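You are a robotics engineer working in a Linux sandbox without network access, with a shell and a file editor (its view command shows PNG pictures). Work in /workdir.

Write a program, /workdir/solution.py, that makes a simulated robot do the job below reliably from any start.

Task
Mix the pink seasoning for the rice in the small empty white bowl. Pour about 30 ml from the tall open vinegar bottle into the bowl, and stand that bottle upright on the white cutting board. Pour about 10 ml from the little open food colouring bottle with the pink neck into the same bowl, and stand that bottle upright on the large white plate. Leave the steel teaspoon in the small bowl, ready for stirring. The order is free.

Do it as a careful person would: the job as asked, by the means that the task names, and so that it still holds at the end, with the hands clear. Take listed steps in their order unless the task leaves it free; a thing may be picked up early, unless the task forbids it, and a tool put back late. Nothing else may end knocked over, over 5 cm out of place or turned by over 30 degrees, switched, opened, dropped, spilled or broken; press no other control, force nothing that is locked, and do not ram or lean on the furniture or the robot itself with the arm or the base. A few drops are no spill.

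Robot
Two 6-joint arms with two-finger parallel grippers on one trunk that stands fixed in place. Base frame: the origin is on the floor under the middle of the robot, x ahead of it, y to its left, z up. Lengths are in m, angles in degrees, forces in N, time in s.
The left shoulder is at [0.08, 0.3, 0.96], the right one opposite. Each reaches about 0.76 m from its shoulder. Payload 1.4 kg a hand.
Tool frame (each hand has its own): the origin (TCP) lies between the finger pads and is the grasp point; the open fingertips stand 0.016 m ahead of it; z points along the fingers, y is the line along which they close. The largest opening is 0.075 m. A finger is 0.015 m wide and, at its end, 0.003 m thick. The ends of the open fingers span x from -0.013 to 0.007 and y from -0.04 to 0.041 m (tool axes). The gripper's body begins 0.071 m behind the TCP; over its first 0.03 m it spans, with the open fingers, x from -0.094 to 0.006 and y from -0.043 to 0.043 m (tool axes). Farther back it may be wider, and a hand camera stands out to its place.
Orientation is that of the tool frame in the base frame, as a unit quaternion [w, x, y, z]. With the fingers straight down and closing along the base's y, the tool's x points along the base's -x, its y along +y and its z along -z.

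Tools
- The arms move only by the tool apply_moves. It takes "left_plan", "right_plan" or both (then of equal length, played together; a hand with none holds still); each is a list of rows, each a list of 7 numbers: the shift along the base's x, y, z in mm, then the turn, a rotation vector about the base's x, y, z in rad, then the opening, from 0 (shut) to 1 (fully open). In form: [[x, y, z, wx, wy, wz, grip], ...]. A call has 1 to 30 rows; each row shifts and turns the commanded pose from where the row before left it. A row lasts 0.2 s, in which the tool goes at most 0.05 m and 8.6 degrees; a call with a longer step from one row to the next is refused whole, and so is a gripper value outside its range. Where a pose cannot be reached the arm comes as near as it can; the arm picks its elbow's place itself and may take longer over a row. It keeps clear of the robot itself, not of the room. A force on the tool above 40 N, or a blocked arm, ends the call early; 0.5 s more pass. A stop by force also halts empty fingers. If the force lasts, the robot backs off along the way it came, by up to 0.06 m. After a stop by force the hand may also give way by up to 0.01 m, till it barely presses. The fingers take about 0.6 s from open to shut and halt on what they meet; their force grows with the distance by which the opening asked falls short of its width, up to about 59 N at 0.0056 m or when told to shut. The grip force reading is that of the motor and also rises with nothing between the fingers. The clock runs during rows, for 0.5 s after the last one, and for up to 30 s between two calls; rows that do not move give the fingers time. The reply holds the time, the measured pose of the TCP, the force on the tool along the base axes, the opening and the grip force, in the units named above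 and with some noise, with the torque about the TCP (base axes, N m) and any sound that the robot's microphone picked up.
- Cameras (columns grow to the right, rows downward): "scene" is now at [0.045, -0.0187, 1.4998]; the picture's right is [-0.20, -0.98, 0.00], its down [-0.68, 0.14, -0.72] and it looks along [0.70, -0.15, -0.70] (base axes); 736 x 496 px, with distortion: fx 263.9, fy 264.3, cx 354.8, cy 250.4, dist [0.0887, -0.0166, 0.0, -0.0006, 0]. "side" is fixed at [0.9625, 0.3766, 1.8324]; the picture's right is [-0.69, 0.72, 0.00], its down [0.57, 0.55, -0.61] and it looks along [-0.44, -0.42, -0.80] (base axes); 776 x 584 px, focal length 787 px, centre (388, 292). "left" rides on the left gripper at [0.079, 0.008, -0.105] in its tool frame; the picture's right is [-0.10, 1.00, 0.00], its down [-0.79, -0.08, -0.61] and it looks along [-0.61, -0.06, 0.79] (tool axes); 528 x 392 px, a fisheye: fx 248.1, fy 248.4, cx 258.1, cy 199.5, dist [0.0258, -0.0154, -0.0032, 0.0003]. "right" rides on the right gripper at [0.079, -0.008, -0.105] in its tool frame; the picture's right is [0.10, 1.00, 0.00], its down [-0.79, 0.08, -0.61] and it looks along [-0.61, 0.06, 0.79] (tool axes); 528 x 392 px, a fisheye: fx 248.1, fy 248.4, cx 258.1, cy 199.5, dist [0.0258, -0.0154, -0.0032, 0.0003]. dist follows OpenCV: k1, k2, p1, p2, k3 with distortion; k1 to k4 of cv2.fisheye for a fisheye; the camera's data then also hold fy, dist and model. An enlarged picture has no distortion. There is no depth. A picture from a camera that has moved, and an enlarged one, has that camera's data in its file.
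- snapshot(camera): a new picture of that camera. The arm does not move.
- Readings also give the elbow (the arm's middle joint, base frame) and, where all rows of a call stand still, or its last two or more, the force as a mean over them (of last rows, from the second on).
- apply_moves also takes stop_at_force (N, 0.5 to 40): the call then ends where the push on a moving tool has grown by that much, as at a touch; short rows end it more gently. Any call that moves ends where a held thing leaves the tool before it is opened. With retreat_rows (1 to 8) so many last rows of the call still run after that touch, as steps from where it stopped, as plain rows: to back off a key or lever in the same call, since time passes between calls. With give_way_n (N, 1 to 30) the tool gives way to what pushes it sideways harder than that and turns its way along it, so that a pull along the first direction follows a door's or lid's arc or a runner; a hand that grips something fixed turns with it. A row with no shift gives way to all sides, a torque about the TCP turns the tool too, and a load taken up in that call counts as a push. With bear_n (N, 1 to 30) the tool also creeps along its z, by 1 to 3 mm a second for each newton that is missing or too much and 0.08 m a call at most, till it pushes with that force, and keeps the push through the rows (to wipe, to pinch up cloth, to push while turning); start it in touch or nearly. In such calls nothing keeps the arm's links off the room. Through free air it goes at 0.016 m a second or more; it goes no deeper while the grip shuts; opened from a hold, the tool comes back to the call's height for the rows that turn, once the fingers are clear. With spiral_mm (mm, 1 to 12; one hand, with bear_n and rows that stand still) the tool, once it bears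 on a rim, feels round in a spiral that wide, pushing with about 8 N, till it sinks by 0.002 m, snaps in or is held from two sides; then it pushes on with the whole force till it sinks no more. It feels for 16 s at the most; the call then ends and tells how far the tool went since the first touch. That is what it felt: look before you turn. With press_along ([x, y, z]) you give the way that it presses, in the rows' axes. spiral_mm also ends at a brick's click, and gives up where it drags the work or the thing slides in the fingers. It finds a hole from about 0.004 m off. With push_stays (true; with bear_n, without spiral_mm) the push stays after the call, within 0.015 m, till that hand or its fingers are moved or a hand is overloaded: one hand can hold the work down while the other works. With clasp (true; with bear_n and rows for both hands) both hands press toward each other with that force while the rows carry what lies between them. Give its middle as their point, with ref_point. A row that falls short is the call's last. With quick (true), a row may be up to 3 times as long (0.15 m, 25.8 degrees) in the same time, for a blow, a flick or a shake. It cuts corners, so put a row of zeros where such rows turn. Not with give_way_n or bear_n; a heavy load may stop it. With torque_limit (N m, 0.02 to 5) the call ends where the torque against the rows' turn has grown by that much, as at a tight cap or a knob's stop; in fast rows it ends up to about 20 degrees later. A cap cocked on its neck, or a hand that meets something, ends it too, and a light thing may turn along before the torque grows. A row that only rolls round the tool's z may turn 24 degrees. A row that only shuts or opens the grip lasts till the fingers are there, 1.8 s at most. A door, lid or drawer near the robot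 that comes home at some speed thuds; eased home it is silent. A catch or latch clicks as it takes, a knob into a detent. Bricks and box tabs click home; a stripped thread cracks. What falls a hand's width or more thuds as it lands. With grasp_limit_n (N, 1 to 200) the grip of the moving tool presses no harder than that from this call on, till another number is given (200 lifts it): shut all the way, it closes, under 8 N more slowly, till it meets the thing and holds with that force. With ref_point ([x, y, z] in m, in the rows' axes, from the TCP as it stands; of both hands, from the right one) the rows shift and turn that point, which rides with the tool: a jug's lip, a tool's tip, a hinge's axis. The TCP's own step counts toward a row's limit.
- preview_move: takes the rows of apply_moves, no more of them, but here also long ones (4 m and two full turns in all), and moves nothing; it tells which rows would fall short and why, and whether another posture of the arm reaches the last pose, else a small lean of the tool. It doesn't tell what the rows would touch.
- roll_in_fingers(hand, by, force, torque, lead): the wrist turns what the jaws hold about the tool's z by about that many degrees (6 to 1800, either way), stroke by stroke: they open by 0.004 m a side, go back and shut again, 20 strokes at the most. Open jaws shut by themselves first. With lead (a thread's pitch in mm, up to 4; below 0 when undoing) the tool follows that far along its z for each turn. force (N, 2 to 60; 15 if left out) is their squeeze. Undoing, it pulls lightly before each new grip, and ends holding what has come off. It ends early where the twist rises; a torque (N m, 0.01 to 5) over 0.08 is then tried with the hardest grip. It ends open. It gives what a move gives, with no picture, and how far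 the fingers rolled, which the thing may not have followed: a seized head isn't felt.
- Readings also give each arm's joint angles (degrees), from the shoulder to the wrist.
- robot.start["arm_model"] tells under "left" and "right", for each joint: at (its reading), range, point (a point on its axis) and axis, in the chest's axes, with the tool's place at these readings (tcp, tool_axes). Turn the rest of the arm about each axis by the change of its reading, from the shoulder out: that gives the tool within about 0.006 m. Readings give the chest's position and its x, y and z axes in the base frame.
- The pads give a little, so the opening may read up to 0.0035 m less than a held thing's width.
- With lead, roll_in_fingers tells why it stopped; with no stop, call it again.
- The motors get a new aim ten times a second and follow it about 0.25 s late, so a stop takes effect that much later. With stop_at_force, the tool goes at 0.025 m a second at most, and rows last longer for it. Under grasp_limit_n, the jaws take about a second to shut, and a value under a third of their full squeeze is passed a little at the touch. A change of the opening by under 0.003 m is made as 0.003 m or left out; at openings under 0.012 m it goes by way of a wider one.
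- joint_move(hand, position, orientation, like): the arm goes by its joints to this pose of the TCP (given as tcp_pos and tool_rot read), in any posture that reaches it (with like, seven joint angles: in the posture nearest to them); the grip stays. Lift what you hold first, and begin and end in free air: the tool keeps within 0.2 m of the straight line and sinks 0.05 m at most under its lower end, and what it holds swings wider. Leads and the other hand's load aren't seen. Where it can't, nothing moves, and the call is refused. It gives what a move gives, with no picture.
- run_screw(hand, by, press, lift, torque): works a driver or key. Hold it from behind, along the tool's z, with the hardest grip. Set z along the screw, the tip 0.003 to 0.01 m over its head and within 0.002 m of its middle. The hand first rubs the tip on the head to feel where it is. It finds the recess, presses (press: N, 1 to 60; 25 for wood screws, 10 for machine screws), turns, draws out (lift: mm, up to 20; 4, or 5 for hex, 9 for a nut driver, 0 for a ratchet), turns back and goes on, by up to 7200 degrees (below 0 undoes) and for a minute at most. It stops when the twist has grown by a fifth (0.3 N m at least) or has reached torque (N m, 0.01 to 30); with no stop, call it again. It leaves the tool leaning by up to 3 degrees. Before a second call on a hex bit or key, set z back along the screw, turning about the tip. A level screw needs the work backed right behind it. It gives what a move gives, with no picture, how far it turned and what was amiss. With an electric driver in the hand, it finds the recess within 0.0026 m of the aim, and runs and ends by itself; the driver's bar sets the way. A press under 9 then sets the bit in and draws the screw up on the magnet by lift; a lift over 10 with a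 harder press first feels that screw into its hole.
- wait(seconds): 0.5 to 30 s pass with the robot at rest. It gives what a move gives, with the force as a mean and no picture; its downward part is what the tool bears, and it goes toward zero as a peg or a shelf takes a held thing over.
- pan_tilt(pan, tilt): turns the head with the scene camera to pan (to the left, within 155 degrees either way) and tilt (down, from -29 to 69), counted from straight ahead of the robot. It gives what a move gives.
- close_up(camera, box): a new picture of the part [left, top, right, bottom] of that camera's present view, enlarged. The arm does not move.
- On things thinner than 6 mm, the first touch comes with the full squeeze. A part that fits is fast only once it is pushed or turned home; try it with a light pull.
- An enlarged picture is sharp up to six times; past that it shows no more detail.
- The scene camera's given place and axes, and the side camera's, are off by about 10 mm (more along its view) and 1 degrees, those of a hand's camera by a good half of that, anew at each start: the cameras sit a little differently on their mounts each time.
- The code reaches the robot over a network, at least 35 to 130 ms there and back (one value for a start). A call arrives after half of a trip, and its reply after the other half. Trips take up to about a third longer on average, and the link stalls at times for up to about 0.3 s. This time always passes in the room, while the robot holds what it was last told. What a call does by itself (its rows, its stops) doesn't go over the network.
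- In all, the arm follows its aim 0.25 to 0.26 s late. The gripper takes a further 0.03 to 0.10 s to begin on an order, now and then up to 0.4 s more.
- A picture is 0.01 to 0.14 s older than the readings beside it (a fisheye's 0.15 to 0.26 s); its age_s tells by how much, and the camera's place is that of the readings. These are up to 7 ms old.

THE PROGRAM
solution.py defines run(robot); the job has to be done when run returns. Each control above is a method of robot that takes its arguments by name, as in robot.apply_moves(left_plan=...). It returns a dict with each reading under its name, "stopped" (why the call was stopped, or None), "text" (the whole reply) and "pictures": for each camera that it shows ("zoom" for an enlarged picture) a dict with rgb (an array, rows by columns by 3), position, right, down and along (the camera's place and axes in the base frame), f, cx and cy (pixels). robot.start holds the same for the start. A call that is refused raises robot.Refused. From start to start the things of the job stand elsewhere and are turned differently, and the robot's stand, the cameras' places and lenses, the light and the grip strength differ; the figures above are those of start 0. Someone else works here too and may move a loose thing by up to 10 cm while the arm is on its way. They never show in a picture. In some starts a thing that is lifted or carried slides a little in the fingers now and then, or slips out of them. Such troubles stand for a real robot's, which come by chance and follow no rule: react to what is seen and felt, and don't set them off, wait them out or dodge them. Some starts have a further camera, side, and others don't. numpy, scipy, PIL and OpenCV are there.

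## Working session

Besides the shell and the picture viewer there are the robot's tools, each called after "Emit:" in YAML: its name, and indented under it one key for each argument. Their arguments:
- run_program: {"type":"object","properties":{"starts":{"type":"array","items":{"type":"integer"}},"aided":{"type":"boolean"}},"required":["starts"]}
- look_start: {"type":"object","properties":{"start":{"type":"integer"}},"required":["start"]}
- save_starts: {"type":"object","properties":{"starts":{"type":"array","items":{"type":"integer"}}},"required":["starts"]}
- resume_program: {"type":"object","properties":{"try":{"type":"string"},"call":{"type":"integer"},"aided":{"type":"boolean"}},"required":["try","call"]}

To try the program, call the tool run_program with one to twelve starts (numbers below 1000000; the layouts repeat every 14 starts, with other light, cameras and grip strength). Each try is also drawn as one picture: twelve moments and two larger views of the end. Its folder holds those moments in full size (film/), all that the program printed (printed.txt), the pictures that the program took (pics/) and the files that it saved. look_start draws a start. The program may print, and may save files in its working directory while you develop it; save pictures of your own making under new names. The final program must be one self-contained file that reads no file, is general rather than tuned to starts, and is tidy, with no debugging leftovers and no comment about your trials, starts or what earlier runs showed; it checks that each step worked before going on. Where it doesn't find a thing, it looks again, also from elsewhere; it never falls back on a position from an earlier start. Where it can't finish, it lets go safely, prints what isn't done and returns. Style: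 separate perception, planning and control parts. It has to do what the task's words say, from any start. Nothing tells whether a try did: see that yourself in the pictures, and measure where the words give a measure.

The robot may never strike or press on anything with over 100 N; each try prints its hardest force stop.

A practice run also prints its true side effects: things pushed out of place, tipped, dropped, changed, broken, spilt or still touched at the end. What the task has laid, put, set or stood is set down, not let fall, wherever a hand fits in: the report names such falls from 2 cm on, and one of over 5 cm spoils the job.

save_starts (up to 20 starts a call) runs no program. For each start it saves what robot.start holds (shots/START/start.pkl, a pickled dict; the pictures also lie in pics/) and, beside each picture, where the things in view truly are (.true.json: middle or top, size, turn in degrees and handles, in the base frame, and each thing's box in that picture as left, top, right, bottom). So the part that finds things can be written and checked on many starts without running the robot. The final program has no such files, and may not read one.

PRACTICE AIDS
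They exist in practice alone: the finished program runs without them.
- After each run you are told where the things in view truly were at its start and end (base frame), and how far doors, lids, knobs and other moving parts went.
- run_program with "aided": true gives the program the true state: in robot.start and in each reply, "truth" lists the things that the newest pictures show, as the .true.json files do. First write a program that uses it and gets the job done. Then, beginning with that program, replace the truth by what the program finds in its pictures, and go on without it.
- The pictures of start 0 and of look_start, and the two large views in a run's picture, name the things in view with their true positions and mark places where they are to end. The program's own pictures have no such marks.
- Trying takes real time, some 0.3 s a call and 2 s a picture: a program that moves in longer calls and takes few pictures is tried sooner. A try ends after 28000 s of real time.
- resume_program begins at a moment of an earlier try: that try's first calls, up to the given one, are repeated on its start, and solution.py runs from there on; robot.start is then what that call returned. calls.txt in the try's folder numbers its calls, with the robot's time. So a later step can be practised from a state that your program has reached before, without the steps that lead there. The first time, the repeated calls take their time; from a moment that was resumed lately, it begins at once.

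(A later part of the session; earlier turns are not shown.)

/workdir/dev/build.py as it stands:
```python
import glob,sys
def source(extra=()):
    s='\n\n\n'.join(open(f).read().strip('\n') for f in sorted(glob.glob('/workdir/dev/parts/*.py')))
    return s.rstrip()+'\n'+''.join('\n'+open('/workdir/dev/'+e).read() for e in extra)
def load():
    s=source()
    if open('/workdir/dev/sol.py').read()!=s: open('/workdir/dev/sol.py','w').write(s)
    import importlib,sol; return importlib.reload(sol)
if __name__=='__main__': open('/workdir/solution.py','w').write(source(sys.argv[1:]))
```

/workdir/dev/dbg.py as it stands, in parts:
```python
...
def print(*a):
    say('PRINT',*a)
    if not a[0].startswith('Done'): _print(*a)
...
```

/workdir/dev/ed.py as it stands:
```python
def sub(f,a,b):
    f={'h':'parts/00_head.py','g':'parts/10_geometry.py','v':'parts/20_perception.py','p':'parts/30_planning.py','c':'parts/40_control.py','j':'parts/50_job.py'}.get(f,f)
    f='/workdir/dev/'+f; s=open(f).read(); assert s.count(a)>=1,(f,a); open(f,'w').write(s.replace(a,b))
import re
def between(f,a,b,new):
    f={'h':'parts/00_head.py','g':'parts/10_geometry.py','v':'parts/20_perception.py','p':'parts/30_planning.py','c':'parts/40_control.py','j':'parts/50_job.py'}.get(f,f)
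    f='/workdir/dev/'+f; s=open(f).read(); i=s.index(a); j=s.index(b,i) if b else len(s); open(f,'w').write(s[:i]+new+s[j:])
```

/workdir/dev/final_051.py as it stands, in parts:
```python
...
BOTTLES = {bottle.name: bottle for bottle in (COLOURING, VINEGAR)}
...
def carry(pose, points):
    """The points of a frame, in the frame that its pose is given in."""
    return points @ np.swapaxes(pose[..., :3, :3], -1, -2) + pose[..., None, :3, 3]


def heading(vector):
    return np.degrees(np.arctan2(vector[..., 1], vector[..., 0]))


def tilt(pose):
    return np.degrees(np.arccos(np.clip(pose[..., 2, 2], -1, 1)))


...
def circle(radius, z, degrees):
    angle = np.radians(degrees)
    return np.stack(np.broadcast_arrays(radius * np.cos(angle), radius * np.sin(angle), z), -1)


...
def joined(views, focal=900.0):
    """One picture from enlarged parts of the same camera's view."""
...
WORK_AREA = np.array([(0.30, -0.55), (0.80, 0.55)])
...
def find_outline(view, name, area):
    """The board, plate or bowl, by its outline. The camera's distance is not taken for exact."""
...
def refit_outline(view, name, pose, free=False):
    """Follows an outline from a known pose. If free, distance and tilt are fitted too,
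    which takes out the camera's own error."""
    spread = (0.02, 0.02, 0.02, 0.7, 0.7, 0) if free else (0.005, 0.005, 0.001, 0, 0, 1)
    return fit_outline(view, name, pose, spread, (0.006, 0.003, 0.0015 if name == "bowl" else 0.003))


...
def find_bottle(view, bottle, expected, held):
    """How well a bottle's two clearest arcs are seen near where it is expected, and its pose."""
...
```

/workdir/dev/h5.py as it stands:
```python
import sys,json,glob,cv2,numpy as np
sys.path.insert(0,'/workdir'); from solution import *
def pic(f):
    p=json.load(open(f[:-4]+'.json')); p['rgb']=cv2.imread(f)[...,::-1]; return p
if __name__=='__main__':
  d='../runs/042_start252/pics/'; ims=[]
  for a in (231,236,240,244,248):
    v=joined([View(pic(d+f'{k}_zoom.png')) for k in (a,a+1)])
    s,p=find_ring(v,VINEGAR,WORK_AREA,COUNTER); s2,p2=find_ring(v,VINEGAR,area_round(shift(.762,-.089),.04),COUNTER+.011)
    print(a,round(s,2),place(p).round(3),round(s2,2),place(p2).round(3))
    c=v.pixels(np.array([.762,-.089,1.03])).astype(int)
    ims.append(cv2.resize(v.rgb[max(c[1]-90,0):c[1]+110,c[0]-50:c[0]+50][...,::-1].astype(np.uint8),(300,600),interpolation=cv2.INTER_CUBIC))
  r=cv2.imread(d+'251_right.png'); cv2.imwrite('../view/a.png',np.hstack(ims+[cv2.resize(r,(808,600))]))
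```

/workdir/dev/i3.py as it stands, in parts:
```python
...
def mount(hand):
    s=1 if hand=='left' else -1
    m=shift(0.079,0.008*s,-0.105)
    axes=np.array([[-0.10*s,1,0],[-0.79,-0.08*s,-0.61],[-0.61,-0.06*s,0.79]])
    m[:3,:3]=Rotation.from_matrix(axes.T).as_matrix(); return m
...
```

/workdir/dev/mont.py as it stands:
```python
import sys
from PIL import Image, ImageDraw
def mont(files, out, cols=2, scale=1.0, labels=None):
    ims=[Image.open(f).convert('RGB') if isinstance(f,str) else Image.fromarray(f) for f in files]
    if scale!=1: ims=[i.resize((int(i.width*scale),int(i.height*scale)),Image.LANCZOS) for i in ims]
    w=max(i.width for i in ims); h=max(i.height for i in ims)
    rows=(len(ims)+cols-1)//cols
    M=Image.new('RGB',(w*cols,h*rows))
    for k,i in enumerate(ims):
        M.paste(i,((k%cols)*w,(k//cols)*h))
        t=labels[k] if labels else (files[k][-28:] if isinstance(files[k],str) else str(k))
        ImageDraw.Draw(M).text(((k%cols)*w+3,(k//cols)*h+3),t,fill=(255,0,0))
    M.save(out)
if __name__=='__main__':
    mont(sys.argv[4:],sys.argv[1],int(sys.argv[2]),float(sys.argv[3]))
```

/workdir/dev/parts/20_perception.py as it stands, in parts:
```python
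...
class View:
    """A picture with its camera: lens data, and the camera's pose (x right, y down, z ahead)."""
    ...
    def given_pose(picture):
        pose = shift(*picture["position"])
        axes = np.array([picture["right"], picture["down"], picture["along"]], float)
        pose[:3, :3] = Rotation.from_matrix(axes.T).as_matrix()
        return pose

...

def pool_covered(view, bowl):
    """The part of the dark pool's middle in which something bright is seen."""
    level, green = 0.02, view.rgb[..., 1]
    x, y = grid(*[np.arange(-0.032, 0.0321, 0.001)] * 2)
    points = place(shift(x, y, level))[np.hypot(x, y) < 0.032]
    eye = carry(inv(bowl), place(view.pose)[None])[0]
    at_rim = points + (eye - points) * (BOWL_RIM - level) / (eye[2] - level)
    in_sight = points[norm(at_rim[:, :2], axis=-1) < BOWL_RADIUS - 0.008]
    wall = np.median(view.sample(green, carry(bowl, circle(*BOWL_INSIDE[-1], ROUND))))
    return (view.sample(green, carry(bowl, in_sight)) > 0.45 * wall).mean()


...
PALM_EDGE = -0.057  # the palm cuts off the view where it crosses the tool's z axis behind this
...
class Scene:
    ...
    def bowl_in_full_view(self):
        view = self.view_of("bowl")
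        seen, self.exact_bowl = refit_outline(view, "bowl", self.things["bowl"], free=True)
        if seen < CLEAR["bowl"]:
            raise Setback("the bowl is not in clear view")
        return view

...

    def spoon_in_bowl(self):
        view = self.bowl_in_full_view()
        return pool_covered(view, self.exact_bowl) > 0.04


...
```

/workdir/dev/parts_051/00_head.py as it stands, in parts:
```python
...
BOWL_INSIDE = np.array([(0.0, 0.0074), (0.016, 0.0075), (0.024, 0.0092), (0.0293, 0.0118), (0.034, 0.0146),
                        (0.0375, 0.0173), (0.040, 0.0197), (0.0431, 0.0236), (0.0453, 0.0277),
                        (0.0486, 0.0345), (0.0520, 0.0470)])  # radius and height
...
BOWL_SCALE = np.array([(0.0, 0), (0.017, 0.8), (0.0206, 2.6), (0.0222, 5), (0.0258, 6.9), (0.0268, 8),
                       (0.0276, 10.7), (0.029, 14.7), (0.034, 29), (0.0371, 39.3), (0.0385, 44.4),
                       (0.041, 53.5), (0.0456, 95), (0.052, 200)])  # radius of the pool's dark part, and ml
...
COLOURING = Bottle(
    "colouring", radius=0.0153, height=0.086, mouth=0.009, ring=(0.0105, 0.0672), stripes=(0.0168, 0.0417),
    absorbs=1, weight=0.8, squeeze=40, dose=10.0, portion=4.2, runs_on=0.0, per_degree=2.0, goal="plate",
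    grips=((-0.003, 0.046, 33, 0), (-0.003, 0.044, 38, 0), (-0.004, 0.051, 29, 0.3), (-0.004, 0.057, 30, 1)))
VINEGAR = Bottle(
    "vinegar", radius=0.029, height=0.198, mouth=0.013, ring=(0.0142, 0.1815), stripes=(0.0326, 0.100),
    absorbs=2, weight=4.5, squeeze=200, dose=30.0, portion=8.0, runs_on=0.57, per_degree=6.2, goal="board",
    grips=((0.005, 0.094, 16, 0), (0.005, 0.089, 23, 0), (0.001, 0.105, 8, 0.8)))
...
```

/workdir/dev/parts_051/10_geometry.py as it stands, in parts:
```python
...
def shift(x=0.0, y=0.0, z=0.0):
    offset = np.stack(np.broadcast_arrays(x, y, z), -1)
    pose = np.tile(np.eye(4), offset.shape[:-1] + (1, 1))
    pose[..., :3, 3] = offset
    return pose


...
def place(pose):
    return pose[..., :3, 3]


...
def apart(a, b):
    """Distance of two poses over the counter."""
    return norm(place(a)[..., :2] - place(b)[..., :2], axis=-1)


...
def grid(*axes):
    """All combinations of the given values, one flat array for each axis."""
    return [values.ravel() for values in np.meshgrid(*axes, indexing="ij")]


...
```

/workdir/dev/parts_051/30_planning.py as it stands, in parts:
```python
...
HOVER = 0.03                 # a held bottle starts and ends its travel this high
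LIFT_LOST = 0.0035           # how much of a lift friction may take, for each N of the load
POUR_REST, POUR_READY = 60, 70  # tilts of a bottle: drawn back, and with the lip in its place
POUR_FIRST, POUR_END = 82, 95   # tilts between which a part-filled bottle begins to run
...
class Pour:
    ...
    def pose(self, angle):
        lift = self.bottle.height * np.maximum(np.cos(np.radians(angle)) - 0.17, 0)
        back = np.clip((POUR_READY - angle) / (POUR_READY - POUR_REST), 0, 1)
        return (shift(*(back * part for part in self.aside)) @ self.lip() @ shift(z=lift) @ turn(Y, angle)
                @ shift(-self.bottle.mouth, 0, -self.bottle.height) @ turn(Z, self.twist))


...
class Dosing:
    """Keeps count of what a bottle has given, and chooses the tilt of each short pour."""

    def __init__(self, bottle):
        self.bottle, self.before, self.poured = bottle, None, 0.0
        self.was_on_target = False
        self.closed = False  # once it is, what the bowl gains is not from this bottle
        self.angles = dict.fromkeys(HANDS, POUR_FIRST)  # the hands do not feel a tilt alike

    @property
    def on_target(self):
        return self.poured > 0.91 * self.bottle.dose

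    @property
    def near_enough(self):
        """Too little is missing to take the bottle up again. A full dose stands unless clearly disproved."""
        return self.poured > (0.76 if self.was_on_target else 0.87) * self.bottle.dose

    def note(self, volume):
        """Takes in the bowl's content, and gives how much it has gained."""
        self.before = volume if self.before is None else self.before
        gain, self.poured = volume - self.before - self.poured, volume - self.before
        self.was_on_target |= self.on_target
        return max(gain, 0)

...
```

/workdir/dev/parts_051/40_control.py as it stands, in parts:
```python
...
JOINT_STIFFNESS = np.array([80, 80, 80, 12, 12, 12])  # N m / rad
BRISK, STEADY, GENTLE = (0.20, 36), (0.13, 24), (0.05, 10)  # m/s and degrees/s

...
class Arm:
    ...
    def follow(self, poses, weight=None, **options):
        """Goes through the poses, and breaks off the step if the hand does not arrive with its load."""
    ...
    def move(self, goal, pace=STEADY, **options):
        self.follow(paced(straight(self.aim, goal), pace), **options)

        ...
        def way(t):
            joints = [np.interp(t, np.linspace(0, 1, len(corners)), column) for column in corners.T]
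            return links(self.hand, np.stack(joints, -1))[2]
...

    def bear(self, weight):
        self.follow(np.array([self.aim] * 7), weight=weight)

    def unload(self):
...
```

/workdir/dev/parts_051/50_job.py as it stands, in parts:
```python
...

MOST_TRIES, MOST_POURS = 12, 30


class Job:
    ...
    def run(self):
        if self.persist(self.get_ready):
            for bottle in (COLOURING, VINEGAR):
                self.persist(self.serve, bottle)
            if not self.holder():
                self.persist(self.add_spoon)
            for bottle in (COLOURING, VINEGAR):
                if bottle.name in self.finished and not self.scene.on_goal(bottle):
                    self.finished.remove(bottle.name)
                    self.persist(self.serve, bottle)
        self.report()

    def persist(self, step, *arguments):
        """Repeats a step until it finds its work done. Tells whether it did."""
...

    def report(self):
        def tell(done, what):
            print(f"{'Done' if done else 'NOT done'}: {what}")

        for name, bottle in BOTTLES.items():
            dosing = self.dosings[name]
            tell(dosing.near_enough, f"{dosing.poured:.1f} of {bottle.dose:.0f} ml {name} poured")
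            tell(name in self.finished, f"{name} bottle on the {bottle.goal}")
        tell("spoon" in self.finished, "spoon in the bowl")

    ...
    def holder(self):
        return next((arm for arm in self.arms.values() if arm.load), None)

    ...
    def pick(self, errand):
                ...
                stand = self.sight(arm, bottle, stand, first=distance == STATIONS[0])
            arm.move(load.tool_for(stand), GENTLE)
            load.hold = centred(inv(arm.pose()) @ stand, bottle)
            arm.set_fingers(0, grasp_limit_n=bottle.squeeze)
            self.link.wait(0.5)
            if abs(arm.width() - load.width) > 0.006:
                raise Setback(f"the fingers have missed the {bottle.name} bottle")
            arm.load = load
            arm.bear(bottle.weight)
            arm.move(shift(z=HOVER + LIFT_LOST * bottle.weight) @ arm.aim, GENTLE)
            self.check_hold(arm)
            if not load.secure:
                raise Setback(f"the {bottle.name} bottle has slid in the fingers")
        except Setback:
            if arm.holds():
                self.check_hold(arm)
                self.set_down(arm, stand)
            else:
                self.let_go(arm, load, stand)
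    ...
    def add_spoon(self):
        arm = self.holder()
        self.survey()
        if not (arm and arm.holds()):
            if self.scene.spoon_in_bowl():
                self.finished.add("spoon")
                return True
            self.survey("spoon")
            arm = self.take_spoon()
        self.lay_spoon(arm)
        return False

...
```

```bash
cd /workdir/dev; cat > j3.py <<'EOF'
import sys,json,glob,os,numpy as np
from i3 import *
for run in sys.argv[1:]:
  out={'col':[],'vin':[]}
  for d in sorted(glob.glob(f'../runs/{run}_*')):
    fs=sorted(glob.glob(d+'/pics/*.json'),key=lambda f:int(os.path.basename(f).split('_')[0]))
    P=[(int(os.path.basename(f).split('_')[0]),json.load(open(f))) for f in fs]
    P=[(n,p) for n,p in P if p['position'][2]<1.3 and n>24]
    for (n,a),(m,b) in zip(P,P[1:]):
        A,B=View.given_pose(a),View.given_pose(b)
        ta,tb=A@inv(mount('left')),B@inv(mount('left'))
        dz=tb[2,3]-ta[2,3]
        if m-n in(7,8,9) and apart(ta,tb)<0.02 and dz>0.003 and ta[2,3]<1.03 and abs(ta[2,2])<0.72:
            out['col' if ta[2,3]<0.972 else 'vin'].append(round(dz*1000))
  for k,v in out.items(): print(run,k,sorted(v))
EOF
python3 j3.py 043 051 052; for s in 286 287 290 295; do echo $s; cat ../runs/052_start$s/printed.txt | head -3 | cut -c1-120; done; diff <(sed -n '/def pick/,/return arm/p' parts_043/50_job.py) <(sed -n '/def pick/,/return arm/p' parts/50_job.py)
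```

```text
043 col [26, 27, 28, 29, 29, 29, 30, 30, 31]
043 vin [3, 3, 3, 4, 25, 27, 28, 30, 30, 30, 30, 31, 31, 31, 32, 32, 33, 42, 60]
051 col [14, 22, 23, 25, 26, 26, 27, 27, 27, 29, 29, 30]
051 vin [4, 4, 32, 36, 37, 42, 46]
052 col [16, 19, 22, 22, 23, 26, 26, 27, 27, 28, 29, 29, 33, 36]
052 vin [33, 34, 36, 38, 41, 45, 71, 78]
286
Trying again: the left arm has stopped in row 8 (left hand): the held thing left the tool; the commanded pose is now the
Done: 9.3 of 10 ml colouring poured
Done: colouring bottle on the plate
287
Trying again: the right arm has stopped in row 8 (right hand): the held thing left the tool; the commanded pose is now t
Done: 18.8 of 10 ml colouring poured
Done: colouring bottle on the plate
290
Trying again: the colouring is not quite where it was expected
Trying again: the right arm has stopped in row 7 (right hand): the held thing left the tool; the commanded pose is now t
Done: 9.2 of 10 ml colouring poured
295
Trying again: the right arm has stopped in row 8 (right hand): the held thing left the tool; the commanded pose is now t
Done: 9.5 of 10 ml colouring poured
Done: colouring bottle on the plate
20,21c20
<             arm.move(shift(z=HOVER) @ arm.aim, GENTLE)
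<             arm.settle()
---
>             arm.move(shift(z=HOVER + LIFT_LOST * bottle.weight) @ arm.aim, GENTLE)
```

```bash
cd /workdir/dev; grep -n "bear(\|LIFT_LOST\|pool_covered\|spoon_in_bowl\|near_enough" parts/*.py; python3 - <<'EOF'
from ed import *
# the lift checks that it arrives
sub('p','''LIFT_LOST = 0.0035           # how much of a lift friction may take, for each N of the load
''','')
sub('c','''BRISK, STEADY, GENTLE =''','''LIFT_LOST = 0.0035  # how much of a lift friction takes, for each N of the load
BRISK, STEADY, GENTLE =''')
sub('c','''    def bear(self, weight):
        self.follow(np.array([self.aim] * 7), weight=weight)
''','''    def lift(self, weight, height):
        """Takes over a load's weight and raises it, making up for what friction takes of the way."""
        goal = self.pose()[2, 3] + height
        self.follow(np.array([self.aim] * 7), weight=weight)
        self.move(shift(z=height + LIFT_LOST * weight) @ self.aim, GENTLE)
        missing = goal - self.pose()[2, 3]
        if missing > 0.003:
            self.move(shift(z=missing) @ self.aim, GENTLE)
''')
sub('j','''            arm.bear(bottle.weight)
            arm.move(shift(z=HOVER + LIFT_LOST * bottle.weight) @ arm.aim, GENTLE)
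''','''            arm.lift(bottle.weight, HOVER)
''')
# spoon check by the true pool
sub('v','''def pool_covered(view, bowl):
    """The part of the dark pool's middle in which something bright is seen."""
    level, green = 0.02, view.rgb[..., 1]
    x, y = grid(*[np.arange(-0.032, 0.0321, 0.001)] * 2)
    points = place(shift(x, y, level))[np.hypot(x, y) < 0.032]
''','''def pool_covered(view, bowl, volume):
    """The part of the dark pool's middle in which something bright is seen."""
    shore = np.interp(volume, *BOWL_SCALE.T[::-1])
    level, green = np.interp(shore, *BOWL_INSIDE.T) + 0.003, view.rgb[..., 1]
    x, y = grid(*[np.arange(-shore, shore, 0.001)] * 2)
    points = place(shift(x, y, level))[np.hypot(x, y) < shore - 0.0055]
''')
sub('v','''    def spoon_in_bowl(self):
        view = self.bowl_in_full_view()
        return pool_covered(view, self.exact_bowl) > 0.04
''','''    def spoon_in_bowl(self, volume):
        view = self.bowl_in_full_view()
        return pool_covered(view, self.exact_bowl, volume) > 0.04
''')
sub('j','''            if self.scene.spoon_in_bowl():''','''            if self.scene.spoon_in_bowl(self.content()):''')
sub('j','''        if self.persist(self.get_ready):
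            for bottle in (COLOURING, VINEGAR):
                self.persist(self.serve, bottle)
            if not self.holder():
''','''        if self.persist(self.get_ready):
            self.persist(self.serve, COLOURING)
        if self.content() > LEAST_POOL:  # the clear vinegar and the spoon show only in a coloured pool
            self.persist(self.serve, VINEGAR)
            if not self.holder():
''')
sub('j','''MOST_TRIES, MOST_POURS = 12, 30
''','''MOST_TRIES, MOST_POURS = 12, 30
LEAST_POOL = 5.0
''')
sub('j','''    def report(self):''','''    def content(self):
        return sum(dosing.poured for dosing in self.dosings.values())

    def report(self):''')
sub('j','''            tell(dosing.near_enough, f"{dosing.poured:.1f} of {bottle.dose:.0f} ml {name} poured")''',
'''            right = dosing.near_enough and not dosing.too_much
            tell(right, f"{dosing.poured:.1f} of {bottle.dose:.0f} ml {name} poured")''')
sub('p','''    def note(self, volume):''','''    @property
    def too_much(self):
        return self.poured > 1.25 * self.bottle.dose

    def note(self, volume):''')
EOF
python3 build.py; python3 tidy.py; grep -n "pool_covered" *.py | head; cat d9.py ends.py
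```

```text
parts/20_perception.py:348:def pool_covered(view, bowl):
parts/20_perception.py:598:    def spoon_in_bowl(self):
parts/20_perception.py:600:        return pool_covered(view, self.exact_bowl) > 0.04
parts/30_planning.py:9:LIFT_LOST = 0.0035           # how much of a lift friction may take, for each N of the load
parts/30_planning.py:394:    def near_enough(self):
parts/40_control.py:177:    def bear(self, weight):
parts/50_job.py:50:            tell(dosing.near_enough, f"{dosing.poured:.1f} of {bottle.dose:.0f} ml {name} poured")
parts/50_job.py:134:        pours = not dosing.near_enough
parts/50_job.py:150:        self.put(arm, taker=None if dosing.near_enough else arm)
parts/50_job.py:179:            arm.bear(bottle.weight)
parts/50_job.py:180:            arm.move(shift(z=HOVER + LIFT_LOST * bottle.weight) @ arm.aim, GENTLE)
parts/50_job.py:314:            if self.scene.spoon_in_bowl():
1920 lines; long: []
trailing [] triple blank []
unused []
[]
[(1545, 'print(f"Trying again: {setback}")'), (1547, 'print(f"Cannot go on: {reason!r}")'), (1549, 'print(f"Giving up on the step {step.__name__}")'), (1558, 'print(f"{\'Done\' if done else \'NOT done\'}: {what}")'), (1908, 'print(f"While letting go: {trouble!r}")')]
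dbg.py:47:_wrap(None,'pool_covered',lambda r,*a:f'{r:.2f}')
e30.py:2:between('v','def spoon_leans_in','def volume_up_to','''def pool_covered(view, bowl):
e30.py:17:        return pool_covered(view, self.exact_bowl) > 0.04
e30.py:91:sub('dbg.py',"_wrap(None,'spoon_leans_in',","_wrap(Planner,'spoon_lookout',lambda r,p,l,c:f'{place(r@l.hold).round(3)}')\n_wrap(None,'pool_covered',")
final_033.py:574:def pool_covered(view, bowl):
final_033.py:827:        return pool_covered(view, self.exact_bowl) > 0.04
final_042.py:577:def pool_covered(view, bowl):
final_042.py:825:        return pool_covered(view, self.exact_bowl) > 0.04
final_043.py:577:def pool_covered(view, bowl):
final_043.py:826:        return pool_covered(view, self.exact_bowl) > 0.04
import glob,sys
from mont import mont
R=sorted(glob.glob(f'/workdir/runs/{sys.argv[1]}_*'))
mont([sorted(glob.glob(r+'/pics/*.png'))[-1] for r in R],'../view/a.png',4,.45,[r[-3:] for r in R])
import glob,sys
from mont import mont
from PIL import Image
import numpy as np
R=sorted(glob.glob(f'/workdir/runs/{sys.argv[1]}_*'))
ims=[]
for r in R:
    im=Image.open(sorted(glob.glob(r+'/film/*.png'))[-1]).convert('RGB')
    w,h=im.size
    ims.append(np.array(im.crop((int(w*.2),int(h*.25),int(w*.75),int(h*.72))).resize((500,290),Image.LANCZOS)))
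mont(ims,'../view/b.png',3,1,[r[-3:] for r in R])
```

```bash
cd /workdir/dev; cat > j4.py <<'EOF'
import sys,glob,os,json
from h5 import *
import final_051 as old
for d in sorted(glob.glob('../runs/05[12]_*')):
    txt=open(d+'/printed.txt').read()
    vol=sum(float(l.split()[1]) for l in txt.splitlines() if l.startswith('Done') and ' ml ' in l)
    if vol<5: continue
    fs=sorted(glob.glob(d+'/pics/*_zoom.png'),key=lambda f:int(os.path.basename(f).split('_')[0]))
    P=[(f,json.load(open(f[:-4]+'.json'))) for f in fs]
    out=[]
    # overview pair followed by a bowl view, from the end
    idx=[i for i in range(len(P)-2) if all(p['position'][2]>1.4 for _,p in P[i:i+3]) and P[i][1]['f']<1200 and P[i+1][1]['f']<1200 and P[i+2][1]['f']>1500]
    for i in idx[-3:]:
        ov=joined([View(pic(P[k][0])) for k in (i,i+1)]); v=View(pic(P[i+2][0]))
        s,b=find_outline(ov,'bowl',WORK_AREA); s,b=refit_outline(v,'bowl',b,free=True)
        out.append(f'{old.pool_covered(v,b):.2f}/'+','.join(f'{pool_covered(v,b,vol+e):.2f}' for e in (0,5)))
    print(d[-3:],round(vol),*out,flush=True)
EOF
python3 j4.py
```

```text
273 45 0.00/0.00,0.00 0.00/0.00,0.00 0.23/0.23,0.23
274 44 0.00/0.00,0.00 0.00/0.00,0.00 0.23/0.22,0.21
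275 40 0.00/0.00,0.00 0.00/0.00,0.00 0.20/0.20,0.19
276 41 0.00/0.00,0.00 0.00/0.00,0.00 0.36/0.36,0.35
277 40 0.00/0.00,0.00 0.00/0.00,0.00 0.24/0.24,0.22
278 42 0.00/0.00,0.00 0.00/0.00,0.00 0.28/0.27,0.26
279 41 0.00/0.00,0.00 0.00/0.00,0.00 0.27/0.27,0.25
280 39 0.00/0.00,0.00 0.00/0.00,0.00 0.24/0.24,0.23
281 42 0.00/0.00,0.00 0.00/0.00,0.00 0.26/0.26,0.25
282 38 0.00/0.00,0.00 0.00/0.00,0.00 0.30/0.30,0.29
283 43 0.00/0.00,0.00 0.00/0.00,0.00 0.28/0.27,0.26
284 37 0.00/0.00,0.00 0.00/0.00,0.00 0.16/0.16,0.15
286 43 0.00/0.00,0.00 0.00/0.00,0.00 0.21/0.22,0.22
287 47 0.00/0.00,0.00 0.00/0.00,0.00 0.28/0.25,0.24
288 40 0.00/0.00,0.00 0.00/0.00,0.00 0.22/0.22,0.21
289 39 0.00/0.00,0.00 0.00/0.00,0.00 0.16/0.16,0.16
290 40 0.00/0.00,0.00 0.00/0.00,0.00 0.34/0.34,0.31
291 40 0.00/0.00,0.00 0.00/0.00,0.00 0.28/0.28,0.26
292 42 0.00/0.00,0.00 0.00/0.00,0.00 0.28/0.28,0.28
293 40 0.00/0.00,0.00 0.00/0.00,0.00 0.13/0.14,0.13
294 43 0.00/0.00,0.00 0.00/0.00,0.00 0.27/0.26,0.24
295 40 0.00/0.00,0.00 0.00/0.00,0.00 0.31/0.30,0.28
296 40 0.00/0.00,0.00 0.00/0.00,0.00 0.28/0.28,0.27
```

```bash
cd /workdir/dev; cat > j5.py <<'EOF'
import sys,glob,pickle,cv2,numpy as np
from h5 import *
import final_051 as old
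def crossing(eye,pt):
    s=pt-eye; return eye[2]-s[2]*eye[0]/s[0] if s[0]<0 else 1
n=0
for f in sorted(glob.glob('../runs/0[34]*/log.pkl')):
    if f[8:11] not in('037','038','039','040'): continue
    for e in pickle.load(open(f,'rb')):
        if 'B' not in e: continue
        B=BOTTLES[e['B']]; eye=place(e['mount']); differs=False
        for h in (e['res'][1],e['expected']):
            loc=carry(inv(h),eye[None])[0]
            c=crossing(eye,place(h@shift(z=B.ring[1]))); near=crossing(eye,place(h@shift(*circle(*B.ring,heading(loc)))))
            differs|=(c<-0.045)!=(near<PALM_EDGE)
        if not differs: continue
        p=dict(e['pic']); p['rgb']=cv2.imdecode(p['rgb'],1); v=View(p,e['mount'])
        s0,h0=old.find_bottle(v,B,e['expected'],e['held']); s1,h1=find_bottle(v,B,e['expected'],e['held'])
        g=shift(z=B.stripes[1]); n+=1
        print(f[8:11],f[-11:-8],B.name[:3],e['held'],f'{c:.3f} {near:.3f} seen {s0:.2f}->{s1:.2f} moved {norm(place(h0@g)-place(h1@g))*1000:.1f} turned {tilt(inv(h0)@h1):.1f}',flush=True)
        if n>45: sys.exit()
EOF
python3 j5.py
```

```text
038 206 vin False -0.046 -0.050 seen 0.92->0.96 moved 0.1 turned 0.1
040 136 vin True -0.044 -0.051 seen 1.00->1.00 moved 0.2 turned 0.0
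040 136 vin True -0.045 -0.053 seen 1.00->1.00 moved 0.4 turned 0.0
```

```bash
cd /workdir/dev; python3 build.py; cp ../solution.py final_054.py; rm -rf parts_054; cp -r parts parts_054; rm -f /tmp/holds.pkl
```

```text
(no output)
```

Emit:
run_program:
  starts: [285,287]

```text
start 285: the program ran to its end; ended at 386 s after 238 calls; force stops 0; side effects: none; picture: runs/054_start285/film.png
truly, at the start (base frame, m): rice vinegar bottle middle [0.44, -0.271, 0.999], turned 11.0 degrees; small rice bowl middle [0.537, -0.008, 0.93], turned -87.0 degrees; board top [0.765, 0.03, 0.911], turned -88.0 degrees; food colouring bottle middle [0.579, 0.129, 0.943], turned 61.0 degrees; serving plate top [0.52, 0.27, 0.906], turned -90.0 degrees; teaspoon middle [0.393, -0.082, 0.907], turned -143.0 degrees; vinegar cap middle [0.5, -0.35, 0.908], turned -90.0 degrees; serving plate middle [0.52, 0.27, 0.91], turned -90.0 degrees; colouring cap middle [0.6, 0.38, 0.908], turned -90.0 degrees; right unit drawer middle [0.577, -0.25, 0.78], slid to 0.0 (shut 0.0, open 0.475); right middle cupboard door middle [0.379, 0.226, 0.51], turned to 0.0 degrees (shut 0.0, open 108.0)
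truly, at the end (base frame, m): rice vinegar bottle middle [0.714, -0.067, 1.01], turned 34.0 degrees; small rice bowl middle [0.537, -0.008, 0.93], turned -87.0 degrees; board top [0.765, 0.03, 0.911], turned -88.0 degrees; food colouring bottle middle [0.518, 0.277, 0.949], turned 69.0 degrees; serving plate top [0.52, 0.27, 0.906], turned -90.0 degrees; teaspoon middle [0.578, 0.017, 0.955], turned -147.0 degrees
truly, parts that move: right unit drawer slides from 0 (shut) to 475 (open) mm: 0 at the start, 0 to 0 on the way, 0 at the end; right middle cupboard door turns from 0 (shut) to 108 (open) degrees: 0 at the start, 0 to 0 on the way, 0 at the end; lunch box catch turns from 0 (shut) to 100 (open) degrees: 0 at the start, 0 to 0 on the way, 0 at the end
Done: 8.8 of 10 ml colouring poured
Done: colouring bottle on the plate
Done: 28.5 of 30 ml vinegar poured
Done: vinegar bottle on the board
Done: spoon in the bowl

start 287: the program ran to its end; ended at 500 s after 301 calls; force stops 0; side effects: none; picture: runs/054_start287/film.png
truly, at the start (base frame, m): rice vinegar bottle middle [0.687, -0.268, 0.999], turned 53.0 degrees; small rice bowl middle [0.563, -0.138, 0.93], turned 70.0 degrees; board top [0.815, -0.02, 0.911], turned -88.0 degrees; food colouring bottle middle [0.648, 0.002, 0.943], turned -78.0 degrees; serving plate top [0.488, 0.258, 0.906], turned 174.0 degrees; teaspoon middle [0.414, -0.032, 0.907], turned -98.0 degrees; serving plate middle [0.488, 0.258, 0.91], turned 174.0 degrees; vinegar cap middle [0.55, -0.4, 0.908], turned -90.0 degrees; right unit drawer middle [0.627, -0.3, 0.78], slid to 0.0 (shut 0.0, open 0.475); colouring cap middle [0.65, 0.33, 0.908], turned -90.0 degrees; right middle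 cupboard door middle [0.429, 0.176, 0.51], turned to 0.0 degrees (shut 0.0, open 108.0)
truly, at the end (base frame, m): rice vinegar bottle middle [0.741, 0.102, 1.01], turned 91.0 degrees; small rice bowl middle [0.563, -0.138, 0.93], turned 70.0 degrees; board top [0.815, -0.02, 0.911], turned -89.0 degrees; food colouring bottle middle [0.478, 0.235, 0.949], turned -47.0 degrees; serving plate top [0.488, 0.258, 0.906], turned 174.0 degrees; teaspoon middle [0.604, -0.116, 0.954], turned -150.0 degrees
truly, parts that move: right unit drawer slides from 0 (shut) to 475 (open) mm: 0 at the start, 0 to 0 on the way, 0 at the end; right middle cupboard door turns from 0 (shut) to 108 (open) degrees: 0 at the start, 0 to 0 on the way, 0 at the end; lunch box catch turns from 0 (shut) to 100 (open) degrees: 0 at the start, 0 to 0 on the way, 0 at the end; lunch box lid turns from 0 (shut) to 105 (open) degrees: -0 at the start, -0 to -0 on the way, -0 at the end
Done: 10.0 of 10 ml colouring poured
Done: colouring bottle on the plate
Done: 34.5 of 30 ml vinegar poured
Done: vinegar bottle on the board
Done: spoon in the bowl
```

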